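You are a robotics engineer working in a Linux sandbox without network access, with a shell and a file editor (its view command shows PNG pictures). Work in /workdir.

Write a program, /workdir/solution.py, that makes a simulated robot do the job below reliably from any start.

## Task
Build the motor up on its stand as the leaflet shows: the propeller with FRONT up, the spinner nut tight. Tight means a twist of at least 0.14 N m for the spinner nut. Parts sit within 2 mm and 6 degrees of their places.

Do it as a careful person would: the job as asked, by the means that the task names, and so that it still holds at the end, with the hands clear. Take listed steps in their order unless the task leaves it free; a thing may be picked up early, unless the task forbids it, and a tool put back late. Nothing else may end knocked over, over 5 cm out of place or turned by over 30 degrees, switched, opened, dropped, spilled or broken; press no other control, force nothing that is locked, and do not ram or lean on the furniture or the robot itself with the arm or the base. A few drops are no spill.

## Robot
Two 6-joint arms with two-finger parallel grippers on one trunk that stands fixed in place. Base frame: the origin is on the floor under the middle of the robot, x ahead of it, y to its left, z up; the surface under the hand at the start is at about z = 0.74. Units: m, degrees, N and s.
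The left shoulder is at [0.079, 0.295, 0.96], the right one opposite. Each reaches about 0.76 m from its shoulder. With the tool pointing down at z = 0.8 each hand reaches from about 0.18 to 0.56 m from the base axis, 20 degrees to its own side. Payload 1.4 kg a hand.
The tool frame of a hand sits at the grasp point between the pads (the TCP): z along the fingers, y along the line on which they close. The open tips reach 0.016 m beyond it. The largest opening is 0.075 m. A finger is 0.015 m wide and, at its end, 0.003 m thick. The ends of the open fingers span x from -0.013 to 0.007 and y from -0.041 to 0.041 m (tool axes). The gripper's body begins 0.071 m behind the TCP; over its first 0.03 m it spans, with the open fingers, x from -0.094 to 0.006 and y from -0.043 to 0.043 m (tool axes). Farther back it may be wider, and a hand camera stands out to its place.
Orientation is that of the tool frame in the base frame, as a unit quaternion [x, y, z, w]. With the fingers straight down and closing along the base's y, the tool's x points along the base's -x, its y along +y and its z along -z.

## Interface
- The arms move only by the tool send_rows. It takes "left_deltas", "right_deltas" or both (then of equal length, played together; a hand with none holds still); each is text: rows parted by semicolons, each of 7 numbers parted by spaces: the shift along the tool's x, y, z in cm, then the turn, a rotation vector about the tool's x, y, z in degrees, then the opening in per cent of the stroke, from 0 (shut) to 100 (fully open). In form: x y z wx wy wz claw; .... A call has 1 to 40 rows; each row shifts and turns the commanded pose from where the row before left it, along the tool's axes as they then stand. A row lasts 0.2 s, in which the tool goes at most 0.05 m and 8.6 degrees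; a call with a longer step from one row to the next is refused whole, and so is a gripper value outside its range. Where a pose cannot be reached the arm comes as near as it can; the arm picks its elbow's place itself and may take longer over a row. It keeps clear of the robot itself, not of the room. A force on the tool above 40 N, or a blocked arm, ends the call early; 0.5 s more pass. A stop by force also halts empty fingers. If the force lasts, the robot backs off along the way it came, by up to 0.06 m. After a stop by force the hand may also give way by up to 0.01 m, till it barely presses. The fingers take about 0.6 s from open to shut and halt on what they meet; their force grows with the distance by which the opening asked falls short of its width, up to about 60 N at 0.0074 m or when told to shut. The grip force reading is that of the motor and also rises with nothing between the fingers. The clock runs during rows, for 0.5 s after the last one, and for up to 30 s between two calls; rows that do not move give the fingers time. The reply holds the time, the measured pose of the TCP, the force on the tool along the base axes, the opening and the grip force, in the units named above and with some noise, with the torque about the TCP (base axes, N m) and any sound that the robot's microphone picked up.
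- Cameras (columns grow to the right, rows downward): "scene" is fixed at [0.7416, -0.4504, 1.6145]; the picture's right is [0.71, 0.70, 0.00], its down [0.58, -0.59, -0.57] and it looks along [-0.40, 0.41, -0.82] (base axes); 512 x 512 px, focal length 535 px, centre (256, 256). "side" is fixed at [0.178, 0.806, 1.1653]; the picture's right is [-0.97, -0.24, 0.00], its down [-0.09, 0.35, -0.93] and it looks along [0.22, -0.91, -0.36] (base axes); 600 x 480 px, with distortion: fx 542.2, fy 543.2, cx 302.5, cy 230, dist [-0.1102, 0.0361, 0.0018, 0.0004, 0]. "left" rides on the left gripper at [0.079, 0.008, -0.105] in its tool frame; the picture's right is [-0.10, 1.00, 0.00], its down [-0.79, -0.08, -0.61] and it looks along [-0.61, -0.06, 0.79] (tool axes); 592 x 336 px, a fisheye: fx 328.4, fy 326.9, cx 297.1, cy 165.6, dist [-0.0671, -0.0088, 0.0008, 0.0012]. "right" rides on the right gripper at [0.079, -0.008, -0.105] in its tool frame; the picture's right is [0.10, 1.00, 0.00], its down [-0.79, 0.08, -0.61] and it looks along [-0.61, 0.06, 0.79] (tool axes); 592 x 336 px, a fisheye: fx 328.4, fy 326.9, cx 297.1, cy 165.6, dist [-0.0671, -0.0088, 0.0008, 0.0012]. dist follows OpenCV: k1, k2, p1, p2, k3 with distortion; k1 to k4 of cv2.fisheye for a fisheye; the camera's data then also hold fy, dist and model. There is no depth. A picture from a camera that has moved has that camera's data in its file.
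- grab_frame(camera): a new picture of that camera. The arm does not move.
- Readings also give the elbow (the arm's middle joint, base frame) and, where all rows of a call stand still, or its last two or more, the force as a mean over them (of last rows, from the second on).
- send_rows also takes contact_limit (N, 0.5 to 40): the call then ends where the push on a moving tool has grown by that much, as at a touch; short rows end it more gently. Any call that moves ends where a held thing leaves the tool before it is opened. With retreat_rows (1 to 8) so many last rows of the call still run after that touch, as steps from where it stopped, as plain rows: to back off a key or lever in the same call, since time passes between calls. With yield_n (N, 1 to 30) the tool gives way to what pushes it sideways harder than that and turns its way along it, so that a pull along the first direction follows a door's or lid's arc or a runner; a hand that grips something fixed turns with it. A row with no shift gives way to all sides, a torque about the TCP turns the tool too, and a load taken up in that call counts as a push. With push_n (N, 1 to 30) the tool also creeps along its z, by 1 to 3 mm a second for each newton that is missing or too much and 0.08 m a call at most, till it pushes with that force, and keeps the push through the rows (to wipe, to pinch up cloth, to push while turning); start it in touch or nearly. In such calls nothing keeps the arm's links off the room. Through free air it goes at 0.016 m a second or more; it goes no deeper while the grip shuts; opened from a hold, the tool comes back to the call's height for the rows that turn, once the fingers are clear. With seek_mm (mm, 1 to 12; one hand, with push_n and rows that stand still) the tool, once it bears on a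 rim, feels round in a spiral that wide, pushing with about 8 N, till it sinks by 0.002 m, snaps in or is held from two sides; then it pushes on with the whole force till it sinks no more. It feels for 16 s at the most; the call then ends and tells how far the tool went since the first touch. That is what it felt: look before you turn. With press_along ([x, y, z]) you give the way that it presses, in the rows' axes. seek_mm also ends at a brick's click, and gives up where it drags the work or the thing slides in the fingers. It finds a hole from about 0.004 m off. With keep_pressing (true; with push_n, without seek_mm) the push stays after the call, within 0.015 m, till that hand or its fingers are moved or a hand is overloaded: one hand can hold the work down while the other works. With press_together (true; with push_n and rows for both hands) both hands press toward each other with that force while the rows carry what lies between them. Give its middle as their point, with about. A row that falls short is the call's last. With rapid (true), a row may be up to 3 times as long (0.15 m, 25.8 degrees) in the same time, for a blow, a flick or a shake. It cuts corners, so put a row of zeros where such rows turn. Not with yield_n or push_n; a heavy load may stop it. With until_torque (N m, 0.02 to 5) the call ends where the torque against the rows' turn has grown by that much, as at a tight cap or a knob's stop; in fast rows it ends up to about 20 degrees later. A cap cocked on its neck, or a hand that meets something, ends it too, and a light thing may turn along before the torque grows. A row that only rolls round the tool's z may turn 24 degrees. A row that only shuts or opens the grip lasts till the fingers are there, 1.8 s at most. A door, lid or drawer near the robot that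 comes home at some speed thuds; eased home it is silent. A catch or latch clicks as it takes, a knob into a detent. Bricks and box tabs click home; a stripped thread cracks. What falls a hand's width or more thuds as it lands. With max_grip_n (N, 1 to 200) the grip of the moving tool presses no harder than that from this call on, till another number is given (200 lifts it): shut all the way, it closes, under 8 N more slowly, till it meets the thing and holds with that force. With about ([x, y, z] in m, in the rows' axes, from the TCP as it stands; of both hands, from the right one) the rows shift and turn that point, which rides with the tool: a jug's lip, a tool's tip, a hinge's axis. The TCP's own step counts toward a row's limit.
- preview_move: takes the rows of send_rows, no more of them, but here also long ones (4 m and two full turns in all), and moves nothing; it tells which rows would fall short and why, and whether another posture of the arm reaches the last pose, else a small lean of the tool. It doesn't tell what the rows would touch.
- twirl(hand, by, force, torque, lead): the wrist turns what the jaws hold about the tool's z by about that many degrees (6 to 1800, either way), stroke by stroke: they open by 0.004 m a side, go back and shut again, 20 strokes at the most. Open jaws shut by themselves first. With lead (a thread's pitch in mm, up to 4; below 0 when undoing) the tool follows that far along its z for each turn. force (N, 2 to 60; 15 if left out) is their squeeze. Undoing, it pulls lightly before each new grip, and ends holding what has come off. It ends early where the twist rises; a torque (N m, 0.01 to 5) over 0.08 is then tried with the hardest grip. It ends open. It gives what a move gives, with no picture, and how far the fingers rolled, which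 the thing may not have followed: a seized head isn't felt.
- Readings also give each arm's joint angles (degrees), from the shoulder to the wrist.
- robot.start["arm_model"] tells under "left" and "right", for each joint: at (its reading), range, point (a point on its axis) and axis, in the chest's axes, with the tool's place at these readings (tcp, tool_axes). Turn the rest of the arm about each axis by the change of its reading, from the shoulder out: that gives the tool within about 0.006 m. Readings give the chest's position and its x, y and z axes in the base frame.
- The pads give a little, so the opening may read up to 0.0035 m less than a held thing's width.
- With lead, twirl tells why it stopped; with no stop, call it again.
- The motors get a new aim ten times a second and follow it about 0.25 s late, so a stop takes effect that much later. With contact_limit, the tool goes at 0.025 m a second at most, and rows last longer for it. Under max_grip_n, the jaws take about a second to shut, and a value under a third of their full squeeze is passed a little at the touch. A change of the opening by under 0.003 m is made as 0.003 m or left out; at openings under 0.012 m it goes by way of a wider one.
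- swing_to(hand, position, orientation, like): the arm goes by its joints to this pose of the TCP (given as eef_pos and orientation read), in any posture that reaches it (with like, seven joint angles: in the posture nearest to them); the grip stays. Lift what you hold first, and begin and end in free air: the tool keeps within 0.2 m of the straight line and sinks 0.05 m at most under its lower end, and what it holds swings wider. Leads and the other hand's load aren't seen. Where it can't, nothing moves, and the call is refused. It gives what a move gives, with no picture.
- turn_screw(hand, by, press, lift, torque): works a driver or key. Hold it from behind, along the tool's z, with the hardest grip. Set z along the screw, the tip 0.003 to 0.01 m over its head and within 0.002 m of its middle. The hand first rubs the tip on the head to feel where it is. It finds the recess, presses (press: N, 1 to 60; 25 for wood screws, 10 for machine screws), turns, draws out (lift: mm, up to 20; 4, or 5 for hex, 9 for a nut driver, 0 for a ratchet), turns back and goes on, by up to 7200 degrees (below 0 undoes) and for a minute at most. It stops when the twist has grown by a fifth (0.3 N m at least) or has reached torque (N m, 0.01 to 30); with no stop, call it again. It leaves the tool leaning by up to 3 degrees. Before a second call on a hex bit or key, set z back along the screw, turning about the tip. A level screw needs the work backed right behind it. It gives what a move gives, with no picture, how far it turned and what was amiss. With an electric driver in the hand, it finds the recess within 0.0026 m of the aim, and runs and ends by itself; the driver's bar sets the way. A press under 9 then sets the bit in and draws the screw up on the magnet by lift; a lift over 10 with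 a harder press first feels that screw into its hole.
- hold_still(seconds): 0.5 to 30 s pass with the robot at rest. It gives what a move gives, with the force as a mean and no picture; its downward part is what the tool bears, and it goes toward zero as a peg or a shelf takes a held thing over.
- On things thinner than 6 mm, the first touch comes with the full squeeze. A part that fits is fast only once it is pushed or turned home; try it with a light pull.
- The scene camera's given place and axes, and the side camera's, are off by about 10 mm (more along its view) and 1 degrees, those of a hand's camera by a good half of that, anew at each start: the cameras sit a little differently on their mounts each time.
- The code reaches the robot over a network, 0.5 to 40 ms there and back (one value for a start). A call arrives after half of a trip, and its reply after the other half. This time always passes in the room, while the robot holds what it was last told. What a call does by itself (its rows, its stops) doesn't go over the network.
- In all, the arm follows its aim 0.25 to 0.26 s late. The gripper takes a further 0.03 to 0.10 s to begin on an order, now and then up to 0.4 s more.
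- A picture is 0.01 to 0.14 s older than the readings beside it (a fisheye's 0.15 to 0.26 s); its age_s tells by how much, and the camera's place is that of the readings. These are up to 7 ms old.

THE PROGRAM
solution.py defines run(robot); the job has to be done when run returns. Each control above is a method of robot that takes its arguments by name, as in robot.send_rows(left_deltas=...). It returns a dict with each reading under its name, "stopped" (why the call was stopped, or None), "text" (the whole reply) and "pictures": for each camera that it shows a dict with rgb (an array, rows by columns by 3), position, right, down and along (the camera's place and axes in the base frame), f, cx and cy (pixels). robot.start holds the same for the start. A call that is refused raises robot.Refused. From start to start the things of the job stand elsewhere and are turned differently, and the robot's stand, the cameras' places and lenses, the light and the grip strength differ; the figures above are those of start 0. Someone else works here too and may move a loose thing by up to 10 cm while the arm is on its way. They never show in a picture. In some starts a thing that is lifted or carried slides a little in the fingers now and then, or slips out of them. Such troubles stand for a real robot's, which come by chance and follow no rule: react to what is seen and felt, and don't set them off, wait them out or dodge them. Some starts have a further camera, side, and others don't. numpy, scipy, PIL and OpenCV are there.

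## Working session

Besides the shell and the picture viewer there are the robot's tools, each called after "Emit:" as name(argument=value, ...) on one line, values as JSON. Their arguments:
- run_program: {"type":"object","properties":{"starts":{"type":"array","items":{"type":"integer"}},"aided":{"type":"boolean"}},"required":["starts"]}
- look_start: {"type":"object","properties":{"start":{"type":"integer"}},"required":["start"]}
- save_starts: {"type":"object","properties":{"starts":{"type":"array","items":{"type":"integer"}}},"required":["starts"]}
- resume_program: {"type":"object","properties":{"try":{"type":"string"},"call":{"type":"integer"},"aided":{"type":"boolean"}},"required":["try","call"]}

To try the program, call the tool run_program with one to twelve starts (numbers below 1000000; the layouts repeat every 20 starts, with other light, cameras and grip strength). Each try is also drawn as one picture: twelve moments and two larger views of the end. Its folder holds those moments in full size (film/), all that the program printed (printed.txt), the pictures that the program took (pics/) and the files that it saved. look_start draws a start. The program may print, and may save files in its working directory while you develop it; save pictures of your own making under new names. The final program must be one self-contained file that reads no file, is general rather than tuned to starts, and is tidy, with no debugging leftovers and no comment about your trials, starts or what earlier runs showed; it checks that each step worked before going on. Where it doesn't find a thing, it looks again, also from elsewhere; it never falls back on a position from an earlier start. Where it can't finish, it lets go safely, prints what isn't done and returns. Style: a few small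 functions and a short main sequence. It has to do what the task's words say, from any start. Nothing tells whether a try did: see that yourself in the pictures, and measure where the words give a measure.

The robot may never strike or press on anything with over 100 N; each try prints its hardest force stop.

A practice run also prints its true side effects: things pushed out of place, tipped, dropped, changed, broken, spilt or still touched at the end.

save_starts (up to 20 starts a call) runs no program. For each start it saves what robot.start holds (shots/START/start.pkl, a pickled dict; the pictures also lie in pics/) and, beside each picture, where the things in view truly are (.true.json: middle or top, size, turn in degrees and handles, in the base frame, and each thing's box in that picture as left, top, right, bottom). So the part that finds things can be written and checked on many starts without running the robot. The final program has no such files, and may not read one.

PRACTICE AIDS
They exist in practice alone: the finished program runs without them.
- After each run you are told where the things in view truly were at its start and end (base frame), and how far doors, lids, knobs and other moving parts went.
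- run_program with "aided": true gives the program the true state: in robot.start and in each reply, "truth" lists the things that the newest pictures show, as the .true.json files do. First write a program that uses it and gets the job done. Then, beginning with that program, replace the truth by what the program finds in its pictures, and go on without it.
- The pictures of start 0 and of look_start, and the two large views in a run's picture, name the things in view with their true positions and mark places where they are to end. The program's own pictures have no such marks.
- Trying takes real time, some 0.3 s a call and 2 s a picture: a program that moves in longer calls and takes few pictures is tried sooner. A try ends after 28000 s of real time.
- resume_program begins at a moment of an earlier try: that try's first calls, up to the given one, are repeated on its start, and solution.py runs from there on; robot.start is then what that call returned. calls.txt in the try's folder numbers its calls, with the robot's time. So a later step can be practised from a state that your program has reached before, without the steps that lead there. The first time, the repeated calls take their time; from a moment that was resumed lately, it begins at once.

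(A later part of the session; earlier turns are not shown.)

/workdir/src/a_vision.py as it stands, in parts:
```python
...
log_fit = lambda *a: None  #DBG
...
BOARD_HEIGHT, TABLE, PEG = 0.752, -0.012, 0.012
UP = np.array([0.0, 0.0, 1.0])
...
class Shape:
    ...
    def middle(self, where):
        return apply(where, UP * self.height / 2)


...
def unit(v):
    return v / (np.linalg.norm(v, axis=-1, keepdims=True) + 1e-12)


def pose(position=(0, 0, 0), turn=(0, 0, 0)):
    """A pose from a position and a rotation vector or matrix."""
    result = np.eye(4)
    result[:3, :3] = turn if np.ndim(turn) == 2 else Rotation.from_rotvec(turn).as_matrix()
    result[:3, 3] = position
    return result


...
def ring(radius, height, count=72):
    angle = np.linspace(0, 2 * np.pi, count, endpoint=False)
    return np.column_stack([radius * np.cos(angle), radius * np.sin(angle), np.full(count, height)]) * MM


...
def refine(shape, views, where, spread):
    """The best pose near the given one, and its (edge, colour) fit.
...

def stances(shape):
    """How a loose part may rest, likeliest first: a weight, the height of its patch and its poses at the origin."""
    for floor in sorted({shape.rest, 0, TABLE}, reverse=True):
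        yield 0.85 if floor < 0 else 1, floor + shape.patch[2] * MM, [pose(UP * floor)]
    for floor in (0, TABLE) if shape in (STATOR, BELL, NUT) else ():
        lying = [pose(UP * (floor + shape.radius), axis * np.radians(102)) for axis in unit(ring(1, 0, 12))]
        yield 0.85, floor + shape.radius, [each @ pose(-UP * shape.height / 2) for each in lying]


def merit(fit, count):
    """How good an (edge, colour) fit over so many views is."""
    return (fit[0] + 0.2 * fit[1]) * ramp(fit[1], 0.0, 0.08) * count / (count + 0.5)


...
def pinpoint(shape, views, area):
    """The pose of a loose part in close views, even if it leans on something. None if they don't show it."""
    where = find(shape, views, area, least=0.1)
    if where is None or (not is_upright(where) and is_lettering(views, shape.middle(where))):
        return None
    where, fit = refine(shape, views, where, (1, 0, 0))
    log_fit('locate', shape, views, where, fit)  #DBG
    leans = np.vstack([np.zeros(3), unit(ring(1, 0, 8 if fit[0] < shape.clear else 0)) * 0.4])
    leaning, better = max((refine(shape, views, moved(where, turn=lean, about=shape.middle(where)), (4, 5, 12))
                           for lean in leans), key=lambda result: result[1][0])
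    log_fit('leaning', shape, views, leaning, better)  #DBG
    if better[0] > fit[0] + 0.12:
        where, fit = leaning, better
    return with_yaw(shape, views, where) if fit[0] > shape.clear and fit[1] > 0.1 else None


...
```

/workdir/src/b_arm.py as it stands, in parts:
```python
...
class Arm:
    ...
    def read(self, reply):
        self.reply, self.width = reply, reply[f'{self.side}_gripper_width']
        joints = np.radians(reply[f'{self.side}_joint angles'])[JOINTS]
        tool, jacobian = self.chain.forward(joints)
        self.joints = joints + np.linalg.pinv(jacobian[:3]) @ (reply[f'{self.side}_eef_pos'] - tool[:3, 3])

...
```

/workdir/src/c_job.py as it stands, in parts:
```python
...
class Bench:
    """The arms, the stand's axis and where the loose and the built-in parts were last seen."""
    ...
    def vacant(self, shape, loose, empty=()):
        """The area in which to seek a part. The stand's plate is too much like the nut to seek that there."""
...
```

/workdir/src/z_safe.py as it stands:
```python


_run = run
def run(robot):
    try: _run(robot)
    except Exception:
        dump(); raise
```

```bash
cd /workdir; cat src/c_job.py
```

```text
# ---------------------------------------------------------------- the hands

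TIP = np.array([0.001, 0.0, 0.016])
TRAVEL_HEIGHT = 0.19
BEAM = (0.195, 0.142)    # front and top of the robot's own crossbeam


def hand(point, pitch, yaw):
    """The tool's pose with the fingertips at a point, pointing down and by pitch degrees toward yaw."""
    turn = Rotation.from_euler('yz', [180 - pitch, yaw], degrees=True).as_matrix()
    return pose(point - turn @ TIP, turn)


def steepest(arm, point, yaw, pitch=0):
    """The pose at a point with the least pitch that the arm can reach."""
    while pitch < 50 and not arm.reaches(hand(point + UP * 0.01, pitch, yaw)):
        pitch += 5
    return hand(point, pitch, yaw)


def overhead(arm, point):
    return steepest(arm, np.r_[point[:2], TRAVEL_HEIGHT], arm.bearing(point))


def backed(tool, distance):
    return tool @ pose(-UP * distance)


def raised(tool, height):
    """The pose with its fingertips at least that high."""
    return moved(tool, UP * max(0, height - apply(tool, TIP)[2]))


def travel(arm, target):
    """Takes an empty hand to a pose, over the top of everything."""
    arm.move(*(overhead(arm, apply(end, TIP)) for end in (arm.tool, target)), target, speed=0.2)


def hand_points(opening):
    """Points on the fingers, the gripper's body and its camera, in the tool's axes."""
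    edge = resampled(np.array([(7, 3, 16), (-6, 3, 16), (-38, 14, -29), (-60, 21, -45), (-98, 25, -57),
                               (-98, 25, -90), (7, 25, -90), (7, 25, -55), (7, 13.5, -25)]) * MM, 6 * MM)
    finger = np.vstack([edge, edge * [1, 0, 1]]) + [0, opening / 2, 0]
    camera = (np.array(list(np.ndindex(3, 3, 3))) * 18 + [70, -18, -135]) * MM
    return np.vstack([finger, finger * [1, -1, 1], camera])


def clearance(points, posts):
    """How far points keep from the robot's beam and from upright cylinders (x, y, top, radius)."""
    beside = np.linalg.norm(points[:, None, :2] - posts[:, :2], axis=2) - posts[:, 3]
    return min(np.maximum(beside, points[:, 2:] - posts[:, 2]).min(), (points[:, ::2] - BEAM).max(1).min())


# ---------------------------------------------------------------- the bench

def cylinders(shape, where):
    """A thing as upright cylinders (x, y, top, radius)."""
    tops = [(UP * z * MM, r * MM) for piece in shape.pieces for r, z in piece]
    if shape is PROPELLER:
        tops += [((x, 0, shape.height), 0.016) for x in np.linspace(-BLADE, BLADE, 21)]
    if shape is STAND:
        tops += [(UP * 0.008, 0.07), (UP * 0.126, 0.028)]
    return [(*apply(where, top), radius) for top, radius in tops]


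class Bench:
    """The arms, the stand's axis and where the loose and the built-in parts were last seen."""

    def __init__(self, robot):
        self.arms = self.left, self.right = Arm(robot, 'left'), Arm(robot, 'right')
        self.loose, self.built, self.laid_out = {}, {}, {}
        self.axis = self.busy = None

    def park(self, arm, ahead=0.25):
        travel(arm, overhead(arm, arm.shoulder * [1, 1.15, 0] + [ahead, 0, 0]))

    def go_over(self, arm, point):
        """Brings a hand over a point, with the other one out of its way."""
        if self.busy not in (arm, None):
            self.park(self.busy)
        self.busy = arm
        travel(arm, overhead(arm, point))

    def nearest(self, point):
        return sorted(self.arms, key=lambda arm: np.linalg.norm(arm.shoulder - point))

    def find_grid(self):
        """Lets both arms see the grid, and count its lines from the same one."""
        for arm in self.arms:
            for ahead in (0.25, 0.32, 0.39):
                self.park(arm, ahead)
                if arm.look().on_grid:
                    break
            else:
                raise Trouble('the board is not in sight')
        self.right.base[:2, 3] += np.round((self.left.drift - self.right.drift)[:2] / GRID) * GRID

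    @property
    def pegs(self):
        return {shape: point for shape, point in self.laid_out.items() if shape.rest}

    def vacant(self, shape, loose, empty=()):
        """The area in which to seek a part. The stand's plate is too much like the nut to seek that there."""
        taken = [(point, 0.02) for point in empty]
        taken += [(peg, 0.02) for other, peg in self.pegs.items() if other is not shape]
        for other, where in (loose | self.built).items():
            reach = 0.06 if (shape, other) == (NUT, STAND) else 0.02
            taken += [(point, reach) for point in cylinders(other, where) if other is not shape]
        return sum((around(*each) for each in taken), np.zeros(PLAN.shape[1:])) == 0

    def survey(self, shapes, empty=()):
        """Looks over the bench for these things, but not at empty places; from elsewhere while one is missing."""
        views = []
        for shift in ((0, 0), (0.06, 0.07), (-0.05, -0.1)):
            for arm, side in zip(self.arms, (1, -1)):
                arm.opening = 0
                for x, y in np.array([(0.33, 0.1), (0.45, 0.1), (0.46, 0.34), (0.33, 0.34)]) + shift:
                    with suppress(Trouble):
                        self.go_over(arm, np.array([x, y * side, 0]))
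                    views.append(arm.look())
                    views[-1].grippers = [(each.tool, each.width) for each in self.arms]
            found = {}
            for shape in sorted(shapes, key=lambda shape: -shape.patch[0]):
                where = find(shape, views, self.vacant(shape, found, empty), enough=0.35)
                if where is not None:
                    found[shape] = self.loose[shape] = where
                    log_fit('survey', shape, views, where, np.zeros(2))  #DBG
            if len(found) == len(shapes):
                return
        raise Trouble('not found: ' + ', '.join(shape.name for shape in shapes if shape not in found))

    def find_all(self):
        self.built = {}
        self.survey([STAND] + [step.shape for step in STEPS])
        self.built[STAND] = self.loose.pop(STAND)
        self.axis = self.built[STAND][:3, 3] * [1, 1, 0]
        self.laid_out = {shape: where[:3, 3] for shape, where in self.loose.items()}

    def posts(self, but=None):
        """What stands in a hand's way, as upright cylinders (x, y, top, radius)."""
        posts = [(*peg[:2], 0.02, 0.009) for peg in self.pegs.values() if not (but and is_near(self.loose[but], peg))]
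        for shape, where in (self.loose | self.built).items():
            posts += cylinders(shape, where) if shape is not but else []
        return np.array(posts)

    def inspect(self, arm, point):
        """Two close pictures of a point, from different sides."""
        self.go_over(arm, point)
        arm.opening, views = STROKE, []
        for turn in (-25, 25):
            tool = backed(steepest(arm, point, arm.bearing(point) + turn, 15), 0.06)
            while clearance(apply(tool, hand_points(STROKE)), self.posts()) < 0.03:
                tool = moved(tool, UP * 0.01)
            with suppress(Trouble):
                arm.move(tool)
            views.append(arm.look())
        return views

    def locate(self, shape):
        """Takes a close look at a loose part. If it has gone, looks around its place, then over the whole bench."""
        empty = []
        for _ in range(4):
            point = np.r_[shape.middle(self.loose[shape])[:2], shape.rest + shape.top]
            views = self.inspect(self.nearest(point)[0], point)
            where = pinpoint(shape, views, around(point, 0.04) & self.vacant(shape, self.loose))
            if where is not None:
                self.loose[shape] = where
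                return
            empty.append(point)
            views += self.inspect(self.busy, np.r_[max(point[0] - 0.06, 0.25), point[1], point[2] + 0.04])
            where = find(shape, views, around(point, 0.12) & self.vacant(shape, self.loose, empty))
            log('AROUND', shape.name, None if where is None else where[:3, 3] * 1e3, true_place(shape))  #DBG
            if where is None:
                self.survey(list(self.loose), empty)
            else:
                self.loose[shape] = where
        raise Trouble('it is not clearly seen')

    def is_seated(self, shape, seat):
        """Whether close pictures show a part on the stand's axis at this height. They also update that axis."""
        views = self.inspect(self.busy, self.axis + UP * max(seat + shape.top, 0.11))
        where, fit = refine(shape, views, pose(self.axis + UP * seat), (2, 2, 0))
        log_fit('seated', shape, views, where, fit)  #DBG
        log('SEAT', shape.name, (where[:3, 3] - self.axis - UP * seat) * 1e3)  #DBG
        if fit[0] < 0.3 or fit[1] < 0.28 or abs(where[2, 3] - seat) > 3 * MM:
            return False
        self.built[shape] = with_yaw(shape, views, where)
        self.loose.pop(shape, None)
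        self.axis[:2] += (where[:2, 3] - self.axis[:2]) * 0.5
        return True


# ---------------------------------------------------------------- putting parts on

@dataclass(frozen=True)
class Step:
    shape: Shape
    grip: float     # height of the fingertips above the part's foot
    entry: float    # height of its foot as it meets the post or shaft
    seat: float     # and when it is home

    @property
    def opening(self):
        return min(STROKE, 2 * self.shape.radius + 0.024)


STEPS = [Step(shape, *np.array(heights) * MM) for shape, *heights in (
    (STATOR, 6, 84, 58), (BELL, 10, 82, 59), (HUB, 1.5, 125, 89), (BACKPLATE, -2, 125, 97),
    (PROPELLER, 2, 125, 102), (WASHER, -1.5, 125, 113), (NUT, 4.5, 126, 125))]


@contextmanager
def attempt(shape):
    """Reports a mishap and goes on."""
    try:
        yield
    except Trouble as trouble:
        print(f'With the {shape.name}: {trouble}')
        log('TROUBLE', trouble, true_place(shape))  #DBG


def yaw_on_stand(bench, arm, shape):
    """The blades are to point away from the robot, which leaves both sides free, and lie between the fingers."""
    ahead = yaw_of(bench.axis - (bench.left.shoulder + bench.right.shoulder) / 2)
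    if shape is WASHER:
        return ahead + (yaw_of(bench.built[PROPELLER][:3, 0]) - ahead + 90) % 180 - 90
    return ahead if shape is PROPELLER else arm.bearing(bench.axis)


def grips_from_above(bench, arm, step):
    """Ways to take an upright part in which it can be put on the stand, as (cost, its pose, the tool's)."""
    where = bench.loose[step.shape]
    bearing = arm.bearing(where[:3, 3])
    yaws = bearing + np.arange(-105, 106, 15)
    if step.shape is PROPELLER:
        yaws = yaw_of(where[:3, 0]) + np.array([-180, 0, 180])
    for pitch in (15, 22, 30, 38, 45):
        above = bench.axis + UP * (step.entry + step.grip + 0.02)
        if arm.reaches(hand(above, pitch, yaw_on_stand(bench, arm, step.shape))):
            for yaw in yaws:
                tool = raised(facing(where, yaw) @ hand(UP * step.grip, pitch, 0), 1.5 * MM)
                yield pitch + abs(yaw - bearing) / 4 + abs(tool[2, 1]) * 200, facing(where, yaw), tool


def grips_across(where):
    """Ways to take a part that lies on its side. The more the hand leans, the farther it can right it."""
    for turn, pitch in ((0, -32), (0, -20), (0, 0), (0, 30), (180, 44), (180, 30), (180, 15)):
        tool = backed(hand(apply(where, UP * 0.011), pitch, yaw_of(where[:3, 2]) + turn), -0.005)
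        yield 3 * (-pitch if turn else pitch), where, tool


def grips(bench, arm, step):
    """Ways for an arm to take a part, as (its pose, the tool's): in reach, clear of its neighbours, best first."""
    where, posts, options = bench.loose[step.shape], bench.posts(step.shape), []
    points = np.vstack([hand_points(step.opening), hand_points(2 * step.shape.radius)])
    for cost, part, tool in grips_from_above(bench, arm, step) if is_upright(where) else grips_across(where):
        room = min(clearance(apply(tool, points), posts), 0.015)
        if room > 0:
            options.append((cost - room * 4000, part, tool))
    for _, part, tool in sorted(options, key=lambda option: option[0]):
        if arm.reaches(tool, moved(tool, UP * 0.04)):
            log('GRIP', step.shape.name, arm.side, np.degrees(np.arccos(-tool[2, 2])), yaw_of(-tool[:3, 0]), arm.bearing(where[:3, 3]), 'room', clearance(apply(tool, points), posts))  #DBG
            yield part, tool


def reach_for(bench, step):
    """Brings an open hand just above a part. Returns the part's pose and the tool's for the grip."""
    point = bench.loose[step.shape][:3, 3]
    for arm in bench.nearest(point):
        for where, tool in grips(bench, arm, step):
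            if arm is not bench.busy:
                bench.go_over(arm, point)
            arm.opening = step.opening
            ready = moved(tool, (where[:3, 2] if is_upright(where) else UP) * (step.shape.height + 0.012 - step.grip))
            way = raised(arm.tool, 0.14), raised(ready, 0.14), moved(ready, UP * 0.012)
            if arm.allows(*way, tool):
                arm.move(*way)
                arm.settle(ready)
                return where, tool
    raise Trouble('no hand can get at it')


def come_down(arm, tool):
    """Goes exactly to a low pose, gently where that is close to the board."""
    arm.settle(raised(tool, 4 * MM), tries=4)
    if apply(tool, TIP)[2] < 3 * MM:
        arm.wiggle(tool, speed=0.02, size=1.4)


def pick(bench, step):
    """Finds a loose part and shuts a hand on it."""
    shape = step.shape
    bench.locate(shape)
    expected, tool = reach_for(bench, step)
    arm = bench.busy
    view = arm.look()
    where, fit = refine(shape, [view], expected, (2, 0, 0))
    log_fit('ready', shape, [view], where, fit)  #DBG
    if fit[0] < 0.8 * shape.clear:
        raise Trouble('it has moved')
    if shape is PROPELLER and not shows_front(view, where):
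        raise Trouble('FRONT does not show on top')
    bench.loose[shape] = where
    come_down(arm, where @ inverse(expected) @ tool)
    arm.grip(0, max_grip_n=50)
    if abs(arm.width - 2 * shape.radius) > 4 * MM:
        raise Trouble('the fingers missed it')
    arm.look()
    arm.held = inverse(arm.tool) @ where
    arm.held[1, 3] = 0    # the fingers centre it
    log('held', arm.held[:3, 3] * 1e3, arm.width * 1e3)  #DBG


def stand_up(bench, step):
    """Sets a part that was taken lying on its side back on its foot, where it was laid out."""
    arm, point = bench.busy, np.r_[bench.laid_out[step.shape][:2], 0.018]
    for turn in (-75, 75, -105, 105, -45, 45):
        tool = backed(hand(point, 50 if arm.held[0, 2] < 0 else -40, arm.bearing(point) + turn), -0.005)
        above = moved(tool, UP * 0.04)
        if arm.reaches(tool, above) and clearance(apply(tool, hand_points(STROKE)), bench.posts(step.shape)) > 0.005:
            arm.move(moved(arm.tool, UP * 0.04), speed=0.04)
            travel(arm, above)
            arm.look()
            arm.settle(moved(tool, UP * 0.008), tries=2)
            arm.wiggle(tool, speed=0.02, size=1.4)
            return
    put_back(arm, step.shape, bench.loose[step.shape])
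    raise Trouble('it lies on its side')


def carry(arm, goal):
    """Lifts the held part and brings it over a pose."""
    arm.move(moved(arm.tool, UP * 0.03), speed=0.04)
    ends = [moved(end, UP * (0.165 - end[2, 3])) for end in (arm.part, goal)]
    arm.move(*(arm.holding(where) for where in [*ends, moved(goal, UP * 0.04)]))


def check_grip(arm, shape, spread=3):
    """Sees how far the held part has slid in the fingers. Tells whether it is still upright in them."""
    view = arm.look()
    log_fit('assumed', shape, [view], *refine(shape, [view], arm.part, (0, 0, 0)))  #DBG
    where, fit = refine(shape, [view], arm.part, (0, spread, 0))
    log_fit('carried', shape, [view], where, fit)  #DBG
    log('SLID', shape.name, (where - arm.part)[2, 3] * 1e3, arm.width * 1e3)  #DBG
    if fit[0] > 0.28:
        arm.held = inverse(arm.tool) @ where
    return fit[0] > 0.28


def land(arm, goal):
    """Hovers until the shoulder alone would bring the part to its goal, then lowers it by that one joint."""
    def miss():
        offset = (arm.part - goal)[:3, 3]
        return np.linalg.norm(offset - way / way[2] * offset[2])

    swing = arm.chain.forward(arm.joints)[1][:, 1]
    way = swing[:3] + np.cross(swing[3:], (arm.part - arm.tool)[:3, 3])
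    for allowed in np.linspace(0.5, 1.3, 10) * MM:
        arm.settle(arm.holding(moved(goal, way / way[2] * 0.004)))
        if miss() < allowed and arm.look() and miss() < allowed + 0.2 * MM:
            break
    log('land', allowed * 1e3, miss() * 1e3, (inverse(goal) @ arm.part)[:3, 3] * 1e3)  #DBG
    arm.heading = np.eye(6)[1]
    path = arm.aim + np.outer(np.linspace(0, 0.012, 8) / -way[2], arm.heading)
    arm.aim = path[-1]
    arm.send(path + arm.heading * FRICTION)


def works_in(arm, step, goal):
    """Whether the landed part sinks on, with some jiggling if need be."""
    for press in (0, 1.5, 2.5):
        if press:
            arm.wiggle(arm.holding(goal), size=2, press=press)
        log('ENTER', step.shape.name, (inverse(goal) @ arm.part)[:3, 3] * 1e3)  #DBG
        if arm.part[2, 3] < max(step.entry - 0.003, step.seat + 0.002):
            return True
    return False


def enter(arm, step, goal):
    """Gets the held part's hole onto the post or shaft, feeling a little short of it and beyond if need be."""
    for ahead in np.array([-0.5, -0.5, -2.5, 1.5, -4.5, 3.5]) * MM:
        aim = goal @ pose([ahead, 0, 0])
        arm.settle(arm.holding(moved(aim, UP * 0.022)))
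        if not check_grip(arm, step.shape):
            raise Trouble('it sits askew in the fingers')
        land(arm, aim)
        if works_in(arm, step, aim):
            return
    raise Trouble('it does not go on')


def release(arm):
    arm.wiggle(arm.tool, size=1)
    arm.held = None
    arm.grip(arm.width + 0.016)
    arm.move(moved(arm.tool, UP * 0.03), speed=0.05)
    arm.move(raised(arm.tool, 0.17))


def put_back(arm, shape, place):
    """Sets the part down where it came from, if the hand still holds it."""
    arm.grip(0)
    if arm.width > 0.003:
        carry(arm, place)
        check_grip(arm, shape, spread=12)
        arm.settle(arm.holding(moved(place, UP * 0.02)), tries=2)
        arm.wiggle(arm.holding(place), speed=0.025, size=1.8, press=1)


def put_on(bench, step):
    """Carries the held part to the stand and slides it down to its seat."""
    arm = bench.busy
    seat = facing(pose(bench.axis + UP * step.seat), yaw_on_stand(bench, arm, step.shape))
    entry = moved(seat, UP * (step.entry - step.seat))
    test_drop(bench, step)  #DBG
    try:
        carry(arm, entry)
        enter(arm, step, entry)
    except Trouble:
        put_back(arm, step.shape, bench.loose[step.shape])
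        raise
    for press in (2, 6):
        arm.wiggle(arm.holding(seat), speed=0.025, size=1.8, press=press)
        log('DOWN', (inverse(seat) @ arm.part)[:3, 3] * 1e3)  #DBG
        if arm.part[2, 3] < step.seat + 0.002:
            break


def fit_part(bench, step):
    """Gets one part onto the stand, starting over after a mishap."""
    for _ in range(6):
        if step.shape is STATOR and not bench.is_seated(STAND, 0):
            bench.find_all()
        with attempt(step.shape):
            pick(bench, step)
            if is_upright(bench.loose[step.shape]):
                put_on(bench, step)
            else:
                stand_up(bench, step)
        with attempt(step.shape):
            release(bench.busy)
        if bench.is_seated(step.shape, step.seat):
            return
    raise Trouble(f'the {step.shape.name} could not be seated')


# ---------------------------------------------------------------- tightening the nut

THREAD, NUT_HOME = 1.25 * MM, 0.117
TIGHT = 0.2    # N m as the motors read it, which leaves a margin for their friction


def hold_bell(bench, arm, yaw):
    """Grips the bell from the side, under the blades, since the rotor would turn with the nut."""
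    grip = hand(bench.axis + UP * 0.069, 70, yaw)
    away = -unit(grip[:3, 2] * [1, 1, 0])
    arm.opening = STROKE
    travel(arm, hand(bench.axis + away * 0.12 + UP * 0.17, 30, yaw))
    arm.move(hand(bench.axis + away * 0.08 + UP * 0.11, 55, yaw))
    arm.look()
    arm.move(backed(grip, 0.045))
    arm.settle(backed(grip, 0.04))
    view = arm.look()
    where, fit = refine(BELL, [view], pose(bench.axis + UP * STEPS[1].seat), (3, 2, 0))
    log_fit('hold', BELL, [view], where, fit)  #DBG
    arm.settle(moved(grip, (where[:3, 3] - bench.axis) * [1, 1, 0] - away * 0.003), tries=3)
    arm.grip(0, max_grip_n=40)
    if abs(arm.width - 2 * BELL.radius) > 4 * MM:
        raise Trouble('the fingers missed the bell')


def arc(bench, height, yaws):
    """Poses of the hand that turns the nut. It leans back to keep clear of the hand on the bell."""
    return [facing(pose(bench.axis + UP * height), yaw) @ hand(np.array([0.001, 0, 0.0065]), 40, 0) for yaw in yaws]


def reach_round_nut(bench, arm, height, yaws):
    """Brings the open fingers round the nut and to the beginning of a stroke."""
    start = arc(bench, height, [np.mean(yaws)])[0]
    arm.opening = 0.04
    travel(arm, backed(start, 0.09))
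    arm.move(backed(start, 0.03))
    arm.settle(backed(start, 0.025))
    arm.look()
    arm.settle(start, tries=2)
    arm.grip(0.034)
    arm.move(*arc(bench, height, yaws[len(yaws) // 2::-1]))


def stroke(turner, holder, way, torque):
    """Turns the nut along a way until it resists, and lets go. Returns the twist that both hands felt."""
    turner.grip(0, max_grip_n=30)
    if abs(turner.width - 2 * NUT.radius) > 4 * MM:
        raise Trouble('the fingers missed it')
    with suppress(Trouble):
        turner.move(*way, until_torque=torque)
    holder.read(turner.reply)
    log('TWIST', turner.twist, holder.twist, holder.width * 1e3, turner.width * 1e3, turner.reply['stopped'])  #DBG
    twist = min(turner.twist, (turner.twist - holder.twist) / 2)
    turner.grip(0.034)
    if abs(holder.width - 2 * BELL.radius) > 4 * MM:
        raise Trouble('the bell has slipped from the fingers')
    return twist


def run_nut_down(bench, turner, holder, yaw):
    """Turns the nut clockwise, stroke by stroke, until it has twice felt tight."""
    height, tight = bench.built[NUT][2, 3] + 0.5 * MM, 0
    yaws = [y for y in yaw + np.arange(40, -41, -10) if turner.reaches(*arc(bench, height + 0.005, [y]))]
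    log('YAWS', np.array(yaws))  #DBG
    if len(yaws) < 3:
        raise Trouble('no hand can get at it')
    reach_round_nut(bench, turner, height, yaws)
    for count in range(60):
        if count % 6 == 0:
            turner.look()
            turner.settle(arc(bench, height, yaws)[0], tries=2)
        twist = stroke(turner, holder, arc(bench, height - 0.002, yaws), 0.2 if tight else 0.15)
        tight = tight + 1 if twist > TIGHT else 0
        if tight == 2:
            return
        height = max(NUT_HOME, height - THREAD * np.ptp(yaws) / 360)
        turner.move(*arc(bench, height, np.linspace(yaw_of(turner.tool[:3, 2]), yaws[0], 9)))
    raise Trouble('it does not get tight')


def withdraw(bench, arm):
    """Lets go of the motor and parks the hand."""
    if np.linalg.norm((arm.tool[:3, 3] - bench.axis)[:2]) < 0.06:
        arm.grip(arm.width + 0.026)
        arm.move(backed(arm.tool, 0.06), speed=0.05)
    arm.move(raised(backed(arm.tool, 0.02), 0.17))
    bench.park(arm)


def tighten(bench):
    """One hand holds the rotor while the other turns the nut, then pictures must show it home."""
    turner, holder = bench.nearest(bench.axis)
    side = 1 if turner is bench.left else -1
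    for _ in range(3):
        blades, tight = yaw_on_stand(bench, holder, WASHER), False
        bench.park(bench.busy)
        with attempt(NUT):
            hold_bell(bench, holder, blades + 90 * side)
            run_nut_down(bench, turner, holder, blades - 85 * side)
            tight = True
        for arm in (turner, holder):
            withdraw(bench, arm)
        bench.busy = turner
        if bench.is_seated(NUT, NUT_HOME) and tight:
            return
        bench.is_seated(PROPELLER, STEPS[4].seat)
    raise Trouble('the spinner nut is not tight')


def run(robot):
    note_truth(robot.start)  #DBG
    bench = Bench(robot)
    try:
        bench.find_grid()
        bench.find_all()
        for step in STEPS:
            fit_part(bench, step)
        tighten(bench)
        print('Done: the motor is built up and its nut is tight.')
    except (Trouble, robot.Refused) as trouble:
        missing = [step.shape.name for step in STEPS if step.shape not in bench.built]
        print(f'Not done: {trouble}. Parts not fitted: {", ".join(missing) or "none"}. The nut is not tight.')
        log('TROUBLE', trouble)  #DBG
    for arm in bench.arms:
        with suppress(Trouble, robot.Refused):
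            bench.park(arm)
    dump()  #DBG
```

```bash
cd /workdir; cat dev/p7.py; cat dev/dbg.py | head -60; ls runs | tail -40; cat dev/sum.sh dev/seg.sh
```

```text
"""offline replay of surveys + pinpoints with the built solution"""
import sys,time,pickle,glob; sys.path.insert(0,'/workdir')
import solution as S
from solution import *
SH={s.name:s for s in (STAND,STATOR,BELL,HUB,BACKPLATE,PROPELLER,WASHER,NUT)}
def load(run):
    K,F=pickle.load(open(f'/workdir/runs/{run}/views.pkl','rb')); vs=[]
    for i,k in enumerate(K):
        v=View.__new__(View); v.__dict__.update(k); v.rgb=(v.rgb if v.rgb.ndim==3 else cv2.imdecode(v.rgb,1)).astype(np.float32); v.index=i; vs.append(v)
    return vs,F
S.log_fit=lambda *a:None
def err(sh,w,v,off):
    T=v.truth[NAMES[sh.name]]; tp=np.r_[np.array(T['centre'][:2])+off,T['centre'][2]-.752]
    return ((apply(w,UP*sh.top/2)-tp)*1e3).round().astype(int), T['tilt']
tl=lambda w:round(np.degrees(np.arccos(w[2,2].clip(-1,1))))
if __name__=='__main__':
  mode=sys.argv[1]
  for spec in sys.argv[2:]:
    run,_,first=spec.partition(':'); vs,F=load(run); first=int(first or 4)
    stand=[w for t,n,i,w,f in F if n=='stand'][0]; off=stand[:2,3]-vs[11].truth['motor stand']['centre'][:2]
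    if mode=='survey':
        found={}; line=[]; t0=time.time(); views=vs[first:first+8]
        for sh in sorted(SH.values(),key=lambda s:-s.patch[0]):
            if sh is not STAND and views[-1].truth[NAMES[sh.name]]['foot_top_z'][0]>.79: continue
            w=stand if first>4 and sh is STAND else find(sh,views,vacant(sh,found),enough=.35)
            if w is None: line.append(sh.name+' NONE'); continue
            found[sh]=w; e,tt=err(sh,w,views[-1],off)
            if np.abs(e).max()>4 or tt>5: line.append(f'{sh.name} {e} tilt {tl(w)}/{tt}')
        print(spec,*line,f'{time.time()-t0:.0f}s',flush=True)
    else:
        for tag,name,idx,w,f in F:
            if tag!='locate' or mode not in name: continue
            sh=SH[name]; views=[vs[i] for i in idx]; L={}; A=[]
            S.log_fit=lambda t,s,v,w,f: (L.__setitem__(t,(w,f)),t=='find' and A.append((round(merit(f,len(v)),2),tl(w)>40,round(sh.middle(w)[2]*1e3))))
            t0=time.time(); r=pinpoint(sh,views,around(w[:3,3],.04)&vacant(sh,{STAND:stand}))
            B={}
            for m,l,z in A: B[l,z]=max(B.get((l,z),0),m)
            print(run[:3]+run[9:],idx[0],'None' if r is None else (*err(sh,r,views[-1],off),tl(r)),' '.join(f"{'L' if l else 'U'}{z}:{m}" for (l,z),m in B.items()),*[L[k][1].round(2) for k in ('locate','leaning') if k in L],f'{time.time()-t0:.0f}s',flush=True)
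import sys; sys.path.insert(0,'/workdir/src')
import numpy as np, cv2
from mont import montage
import a_vision as V
def draw(view, items, size=None, scale=5, about=None):
    """crop with outlines"""
    shape,where=items[0]
    c=view.project(V.apply(where,V.UP*shape.height/2) if about is None else about)
    if size is None:
        size=int(max(20,1.9*shape.radius/np.linalg.norm(view.pose[:3,3]-where[:3,3])*330)); scale=150/size
    A=np.float32([[scale,0,(size-c[0])*scale],[0,scale,(size-c[1])*scale]])
    n=int(2*size*scale)
    im=cv2.warpAffine((255*(view.rgb[...,::-1]/255)**.75).astype(np.uint8),A,(n,n),flags=cv2.INTER_CUBIC)
    for k,(shape,where) in enumerate(items):
        o=V.Outline(shape,view,where)
        for p in view.project(o.points):
            q=A@np.r_[p,1]; cv2.circle(im,(int(q[0]*16),int(q[1]*16)),12,[(0,255,255),(255,0,255),(255,255,0)][k%3],-1,cv2.LINE_AA,4)
    return im[::-1,::-1].copy()
018_start8
018_start9
019_start0
019_start1
019_start11
020_start1
021_start1
022_start0
022_start1
022_start10
022_start11
022_start12
022_start14
022_start16
022_start19
022_start2
022_start3
022_start5
022_start7
023_start20
023_start24
023_start28
023_start31
023_start36
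023_start39
024_start43
024_start50
024_start56
025_start13
025_start15
025_start17
025_start18
025_start41
025_start44
025_start46
025_start47
025_start48
025_start49
025_start51
025_start52
#!/bin/sh
# sum.sh RUNPREFIX PATTERN
for r in $(ls -dv /workdir/runs/$1*); do echo "== $(basename $r)"; grep -E "$2" $r/log.txt | sed 's/  */ /g; s/np.float64//g; s/true tilt/tt/; s/ tilt \[0. 0.\]//' | cut -c1-${3:-170}; done
#!/bin/sh
# seg.sh RUN FROM TO PATTERN [width]
awk "/$2/{p=1} p{print NR, \$0} /$3/{if(p)exit}" /workdir/runs/$1/log.txt | grep -E "$4" | sed 's/  */ /g; s/np.float64//g; s/true tilt/tt/; s/ tilt \[ *-*0. -*0.\]//; s/spinner nut/nut/; s/ M \[[^]]*\]//; s/\[ /[/g' | cut -c1-${5:-150}
```

```bash
cd /workdir; cp -r src src_025; python3 - <<'E'
p='src/a_vision.py'; s=open(p).read()
old=s[s.index("    for floor in (0, TABLE) if shape in"):s.index("def merit")]
new='''    leaning, lying = [(shape.rest + shape.height / 2, 27)], [(floor + shape.radius, 102) for floor in (0, TABLE)]
    for height, tilt in leaning + ([] if shape.rest else lying):
        yield 0.85, height, tipped(shape, UP * height, tilt, 12)


'''
s=s.replace(old,new)
s=s.replace('''def stances(shape):''','''def tipped(shape, middle, tilt, count):
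    """Poses of a part with its middle at a point, tipped by so many degrees in each of so many directions."""
    return [pose(middle, axis * np.radians(tilt)) @ pose(-UP * shape.height / 2) for axis in unit(ring(1, 0, count))]


def stances(shape):''')
old=s[s.index("    leans = np.vstack"):s.index("    log_fit('leaning'")]
new='''    guesses = [where] + (tipped(shape, shape.middle(where), 23, 8) if fit[0] < shape.clear else [])
    leaning, better = max((refine(shape, views, guess, (4, 5, 12)) for guess in guesses), key=lambda each: each[1][0])
'''
s=s.replace(old,new)
open(p,'w').write(s)
p='dev/p7.py'; s=open(p).read()
s=s.replace("tl=lambda","""def vacant(sh,loose):
    b=Bench.__new__(Bench); b.built={}; b.laid_out={}
    return b.vacant(sh,loose)
tl=lambda""")
open(p,'w').write(s)
E
dev/build.sh c_job.py z_safe.py; export OMP_NUM_THREADS=1
(python3 dev/p7.py bell 025_start52 022_start12 024_start56 025_start13 025_start41; python3 dev/p7.py stator 024_start43 025_start13 ) > /tmp/o1 2>&1 &
(python3 dev/p7.py backplate 023_start31 025_start13;  python3 dev/p7.py nut 024_start50 022_start16 023_start36 025_start13 025_start15) > /tmp/o2 2>&1; wait; cat /tmp/o1 /tmp/o2
```

```text
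02552 22 (array([ 2, -1, -3]), 24, 25) U15:0.48 L13:0.39 [0.48 0.62] [0.68 0.62] 20s
02552 52 (array([ 2, -1, -4]), 24, 25) U15:0.46 L13:0.38 [0.46 0.61] [0.69 0.57] 17s
02552 82 (array([ 2,  0, -2]), 24, 25) U15:0.55 L25:0.33 L13:0.41 [0.56 0.63] [0.7  0.61] 12s
02552 112 (array([ 3, -1, -5]), 24, 25) U15:0.46 L13:0.36 [0.46 0.6 ] [0.67 0.59] 21s
02552 142 (array([ 1,  0, -1]), 24, 25) U15:0.55 L25:0.32 L13:0.4 [0.56 0.61] [0.7 0.6] 13s
02552 172 (array([ 1,  0, -1]), 24, 25) U15:0.54 L25:0.32 L13:0.41 [0.55 0.63] [0.71 0.6 ] 13s
02212 21 (array([-2,  0,  3]), 24, 25) U15:0.56 U3:0.3 L25:0.34 L13:0.4 [0.57 0.69] [0.67 0.64] 12s
02456 35 (array([0, 0, 0]), 0, 0) U15:0.75 U3:0.42 L25:0.4 L13:0.42 [0.8  0.66] [0.81 0.66] 11s
02456 45 (array([ 1,  0, -2]), 24, 24) U15:0.56 U3:0.4 L15:0.31 L25:0.35 L13:0.41 [0.56 0.69] [0.75 0.67] 12s
02513 22 (array([ 3, -1, -4]), 0, 0) U15:0.54 U3:0.5 L25:0.34 L13:0.4 [0.55 0.56] [0.7  0.53] 11s
02513 31 (array([0, 0, 0]), 0, 0) U15:0.66 U3:0.41 L25:0.37 L13:0.39 [0.71 0.54] [0.74 0.53] 10s
02541 22 (array([0, 0, 0]), 0, 0) U15:0.69 L13:0.47 [0.7  0.85] [0.71 0.84] 10s
02443 14 (array([0, 0, 0]), 0, 0) U11:0.51 L20:0.31 L8:0.35 [0.54 0.47] [0.55 0.46] 10s
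02443 22 None U11:0.35 [0.39 0.25] [0.48 0.26] 15s
02443 42 None L11:0.44 L20:0.66 L8:0.66 10s
02443 48 None U11:0.44 L20:0.64 L8:0.58 8s
02443 54 (array([-101, -511,   12]), 90, 120) U11:0.43 L11:0.43 L20:0.67 L8:0.61 [0.7  0.64] [0.72 0.71] 9s
02443 60 None L11:0.43 L20:0.64 L8:0.65 8s
02513 14 (array([0, 0, 0]), 0, 0) U11:0.51 L20:0.33 L8:0.32 [0.53 0.53] [0.54 0.52] 7s
02331 60 (array([0, 0, 0]), 0, 0) U14:0.81 U2:0.42 [0.81 1.  ] [0.81 1.  ] 7s
02331 67 (array([ 1,  1, -3]), 39, 38) U14:0.75 [0.75 0.94] [0.78 0.94] 7s
02513 48 (array([0, 0, 0]), 0, 0) U14:0.84 U2:0.45 U-10:0.31 [0.85 1.  ] [0.85 1.  ] 7s
02450 84 (array([0, 0, 0]), 0, 0) U18:0.54 L13:0.4 L1:0.36 [0.61 0.35] [0.61 0.35] 6s
02450 90 (array([0, 0, 1]), 99, 98) U18:0.52 U6:0.36 L13:0.73 L1:0.54 [0.76 0.78] [0.77 0.78] 7s
02450 95 (array([-1, -1,  1]), 99, 99) U18:0.51 U6:0.31 L13:0.69 L1:0.51 [0.71 0.77] [0.71 0.78] 6s
02450 103 (array([ 0, -1,  1]), 99, 102) U18:0.5 L18:0.49 L13:0.68 L1:0.47 [0.7  0.77] [0.69 0.77] 5s
02450 110 (array([0, 0, 0]), 0, 0) U18:0.55 L13:0.37 L1:0.37 [0.62 0.34] [0.63 0.34] 4s
02216 60 (array([-1,  0,  0]), 0, 0) U18:0.53 L13:0.37 L1:0.34 [0.6 0.3] [0.6 0.3] 8s
02336 92 None  7s
02336 102 (array([ -55, -699,    1]), 102, 134) U6:0.33 L18:0.4 U18:0.45 U13:0.43 L13:0.44 L1:0.5 [0.49 0.67] [0.51 0.74] 7s
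02336 106 (array([ -55, -699,    1]), 102, 131) U6:0.35 U18:0.45 L18:0.39 L13:0.45 L1:0.49 [0.46 0.59] [0.56 0.81] 7s
02336 110 (array([ -55, -699,    1]), 102, 130) U6:0.33 U18:0.45 L18:0.44 L13:0.45 U13:0.46 L1:0.51 [0.5  0.57] [0.49 0.78] 6s
02336 114 (array([ -55, -699,    1]), 102, 130) U6:0.34 L18:0.35 U18:0.46 U13:0.46 L13:0.42 L1:0.49 [0.48 0.59] [0.41 0.79] 8s
02336 119 (array([ -55, -700,    1]), 102, 138) U6:0.37 L18:0.36 U18:0.46 L13:0.48 U13:0.43 L1:0.52 [0.44 0.72] [0.56 0.75] 7s
02513 74 (array([0, 0, 0]), 0, 0) U18:0.53 L13:0.38 L1:0.38 [0.58 0.39] [0.43 0.44] 5s
02515 62 (array([0, 0, 0]), 0, 0) U18:0.54 L13:0.36 [0.6  0.34] [0.61 0.34] 5s
```

```bash
cd /workdir; dev/sum.sh 025_start52 "FIT .* bell|AROUND|TROUBLE" 190 | head -30; dev/sum.sh 025_start13 "FIT .* bell|AROUND|TROUBLE" 190 | head -24; dev/sum.sh 024_start43 "FIT (locate|leaning|ready) stator|AROUND|TROUBLE" 190 | head -14
```

```text
== 025_start52
 FIT find bell [4, 6, 7, 8, 9] [474.4 321. 0. ] fit [0.28 0.71] ERR [-0.6 -7. 15. ] tt 24 yaw 162.0
 FIT survey bell [4, 5, 6, 7, 8, 9, 10, 11] [474.4 321. 0. ] fit [0. 0.] ERR [-0.6 -7. 15. ] tt 24 yaw 162.0
 FIT find bell [22, 23] [461.8 317.1 20.2] tilt [49. 13.] fit [0.37 0.61] ERR [-13.2 -10.9 35.2] tt 24 yaw 162.0
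 FIT find bell [22, 23] [465.9 320.7 23.9] tilt [39. 1.] fit [0.36 0.6 ] ERR [-9.1 -7.3 38.9] tt 24 yaw 162.0
 FIT find bell [22, 23] [463.5 308.8 18.7] tilt [40. 35.] fit [0.33 0.58] ERR [-11.5 -19.2 33.7] tt 24 yaw 162.0
 FIT locate bell [22, 23] [461.8 317.1 20.2] tilt [49. 13.] fit [0.37 0.62] ERR [-13.2 -10.9 35.2] tt 24 yaw 162.0
 FIT leaning bell [22, 23] [462.3 317.6 18.2] tilt [49. 12.] fit [0.38 0.6 ] ERR [-12.7 -10.4 33.2] tt 24 yaw 162.0
AROUND bell None (array([ 0.47, 0.33, -0.02]), 24, 162.0)
TROUBLE not found: bell (array([ 0.47, 0.33, -0.02]), 24, 162.0)
 FIT seated bell [50, 51] [360.6 -99.7 49.7] fit [ 0.26 -0. ] ERR [-114.4 -427.7 64.7] tt 24 yaw 162.0
 FIT find bell [52, 53] [461.8 316.5 20.1] tilt [49. 13.] fit [0.36 0.58] ERR [-13.2 -11.5 35.1] tt 24 yaw 162.0
 FIT find bell [52, 53] [463.8 322.9 22.2] tilt [45. -6.] fit [0.33 0.54] ERR [-11.2 -5.1 37.2] tt 24 yaw 162.0
 FIT find bell [52, 53] [465.1 310.9 20. ] tilt [39. 32.] fit [0.34 0.54] ERR [ -9.9 -17.1 35. ] tt 24 yaw 162.0
 FIT locate bell [52, 53] [461.8 316.5 20.1] tilt [49. 13.] fit [0.36 0.58] ERR [-13.2 -11.5 35.1] tt 24 yaw 162.0
 FIT leaning bell [52, 53] [462.7 317.6 16.9] tilt [50. 11.] fit [0.38 0.57] ERR [-12.3 -10.4 31.9] tt 24 yaw 162.0
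AROUND bell None (array([ 0.47, 0.33, -0.02]), 24, 162.0)
TROUBLE not found: bell (array([ 0.47, 0.33, -0.02]), 24, 162.0)
 FIT seated bell [80, 81] [360.2 -99.7 50.6] fit [0.25 0. ] ERR [-114.8 -427.7 65.6] tt 24 yaw 162.0
 FIT find bell [82, 83] [456.8 303.6 27.9] tilt [38. 42.] fit [0.3 0.54] ERR [-18.2 -24.4 42.9] tt 24 yaw 162.0
 FIT find bell [82, 83] [461.6 317.6 19.8] tilt [49. 13.] fit [0.4 0.59] ERR [-13.4 -10.4 34.8] tt 24 yaw 162.0
 FIT find bell [82, 83] [464. 321.6 22.4] tilt [45. 0.] fit [0.34 0.54] ERR [-11. -6.4 37.4] tt 24 yaw 162.0
 FIT find bell [82, 83] [464.7 308.6 18.5] tilt [37. 38.] fit [0.35 0.6 ] ERR [-10.3 -19.4 33.5] tt 24 yaw 162.0
 FIT locate bell [82, 83] [461.5 317.5 19.8] tilt [49. 13.] fit [0.4 0.59] ERR [-13.5 -10.5 34.8] tt 24 yaw 162.0
 FIT leaning bell [82, 83] [461.7 317.6 19.2] tilt [50. 13.] fit [0.4 0.58] ERR [-13.3 -10.4 34.2] tt 24 yaw 162.0
AROUND bell None (array([ 0.47, 0.33, -0.02]), 24, 162.0)
TROUBLE not found: bell (array([ 0.47, 0.33, -0.02]), 24, 162.0)
 FIT seated bell [110, 111] [ 360. -100.1 51.6] fit [0.24 0. ] ERR [-115. -428.1 66.6] tt 24 yaw 162.0
 FIT find bell [112, 113] [465.3 311.9 20.8] tilt [40. 28.] fit [0.34 0.54] ERR [ -9.7 -16.1 35.8] tt 24 yaw 162.0
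 FIT find bell [112, 113] [463.3 322. 22. ] tilt [46. -4.] fit [0.31 0.54] ERR [-11.7 -6. 37. ] tt 24 yaw 162.0
== 025_start13
 FIT find bell [4, 5, 6, 9] [565.9 357. 0. ] fit [0.71 0.65] ERR [-0.1 -0. 0. ] tt 0 yaw -164.0
 FIT survey bell [4, 5, 6, 7, 8, 9, 10, 11] [565.9 357. 0. ] fit [0. 0.] ERR [-0.1 -0. 0. ] tt 0 yaw -164.0
 FIT find bell [22, 23] [566.4 357.1 0. ] fit [0.55 0.56] ERR [0.4 0.1 0. ] tt 0 yaw -164.0
 FIT find bell [22, 23] [572.2 356.5 -12. ] fit [0.51 0.53] ERR [ 6.2 -0.5 -12. ] tt 0 yaw -164.0
 FIT find bell [22, 23] [549.2 350.6 34.2] tilt [43. 14.] fit [0.33 0.49] ERR [-16.8 -6.4 34.2] tt 0 yaw -164.0
 FIT find bell [22, 23] [555.7 363. 36.1] tilt [ 34. -18.] fit [0.32 0.5 ] ERR [-10.3 6. 36.1] tt 0 yaw -164.0
 FIT find bell [22, 23] [556.4 363. 36.3] tilt [ 33. -18.] fit [0.33 0.51] ERR [-9.6 6. 36.3] tt 0 yaw -164.0
 FIT find bell [22, 23] [561.5 352.9 24. ] tilt [36. 16.] fit [0.4 0.51] ERR [-4.5 -4.1 24. ] tt 0 yaw -164.0
 FIT find bell [22, 23] [554.7 355.2 20.3] tilt [50. 1.] fit [0.33 0.5 ] ERR [-11.3 -1.8 20.3] tt 0 yaw -164.0
 FIT find bell [22, 23] [555.2 363.1 17.1] tilt [ 51. -21.] fit [0.38 0.52] ERR [-10.8 6.1 17.1] tt 0 yaw -164.0
 FIT find bell [22, 23] [586.1 357.7 16. ] tilt [-56. -6.] fit [0.28 0.53] ERR [20.1 0.7 16. ] tt 0 yaw -164.0
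 FIT locate bell [22, 23] [566.4 357.1 0. ] fit [0.55 0.56] ERR [0.4 0.1 0. ] tt 0 yaw -164.0
 FIT leaning bell [22, 23] [568.9 356. -4.6] tilt [-0. 0.] fit [0.7 0.53] ERR [ 2.9 -1. -4.6] tt 0 yaw -164.0
 FIT ready bell [24] [576.5 354.7 -4.6] tilt [-0. 0.] fit [ 0.05 -0.09] ERR [50.5 32.7 -4.6] tt 0 yaw -167.0
TROUBLE it has moved (array([0.53, 0.32, 0. ]), 0, -167.0)
 FIT seated bell [25, 26] [411. -0.9 48.7] fit [0.2 0. ] ERR [-115. -322.9 48.7] tt 0 yaw -167.0
 FIT find bell [27] [525.9 322.8 0. ] fit [0.76 0.81] ERR [-0.1 0.8 0. ] tt 0 yaw -167.0
 FIT find bell [27, 29, 30] [526.2 322. 0. ] fit [0.73 0.65] ERR [0.2 0. 0. ] tt 0 yaw -167.0
 FIT find bell [27, 29, 30] [531.3 319.4 -12. ] fit [0.46 0.63] ERR [ 5.3 -2.6 -12. ] tt 0 yaw -167.0
 FIT find bell [27, 29, 30] [512.7 331.2 34.4] tilt [ 37. -25.] fit [0.43 0.58] ERR [-13.3 9.2 34.4] tt 0 yaw -167.0
 FIT find bell [27, 29, 30] [514.1 333.1 34.8] tilt [ 31. -31.] fit [0.42 0.59] ERR [-11.9 11.1 34.8] tt 0 yaw -167.0
 FIT find bell [27, 29, 30] [510.1 321. 34.5] tilt [44. 3.] fit [0.35 0.54] ERR [-15.9 -1. 34.5] tt 0 yaw -167.0
 FIT find bell [27, 29, 30] [526.2 337. 33.5] tilt [-17. -44.] fit [0.3 0.58] ERR [ 0.2 15. 33.5] tt 0 yaw -167.0
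== 024_start43
 FIT locate stator [14, 15] [555. 320.1 0. ] fit [0.54 0.47] ERR [-0. 0.1 0. ] tt 0 yaw -179.0
 FIT leaning stator [14, 15] [554.9 320.3 -0.5] tilt [ 2. -1.] fit [0.55 0.46] ERR [-0.1 0.3 -0.5] tt 0 yaw -179.0
 FIT ready stator [16] [555. 320.1 0. ] fit [0.53 0.43] ERR [-0. 0.1 0. ] tt 0 yaw -179.0
TROUBLE test edge (array([0.55, 0.32, 0. ]), 0, -179.0)
 FIT locate stator [22, 23] [587.1 319.9 0. ] fit [0.2 0.16] ERR [-2.9 -1.1 12. ] tt 27 yaw -179.0
 FIT leaning stator [22, 23] [585. 320.6 -2.5] tilt [25. -0.] fit [0.48 0.26] ERR [-5. -0.4 9.5] tt 27 yaw -179.0
 FIT ready stator [24] [584.6 321. -2.5] tilt [25. -0.] fit [0.37 0.29] ERR [-5.4 -0. 9.5] tt 27 yaw -179.0
TROUBLE stopped in row 6 (left hand): the held thing left the tool; the commanded pose is now the measured one (array([ 0.59, 0.32, -0.01]), 27, -179.0)
AROUND stator None (array([ 0.59, 0.14, -0.02]), 90, -97.0)
 FIT locate stator [42, 43] [ 501.3 -329.3 25.6] tilt [-49. 5.] fit [0.7 0.63] ERR [ -91.7 -473.3 41.6] tt 90 yaw -97.0
 FIT leaning stator [42, 43] [ 504.8 -329.5 19.8] tilt [-49. 5.] fit [0.72 0.58] ERR [ -88.2 -473.5 35.8] tt 90 yaw -97.0
TROUBLE no hand can get at it (array([ 0.59, 0.14, -0.02]), 90, -97.0)
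 FIT locate stator [48, 49] [ 501. -331.2 25.8] tilt [-49. 5.] fit [0.68 0.62] ERR [ -92. -475.2 41.8] tt 90 yaw -97.0
```

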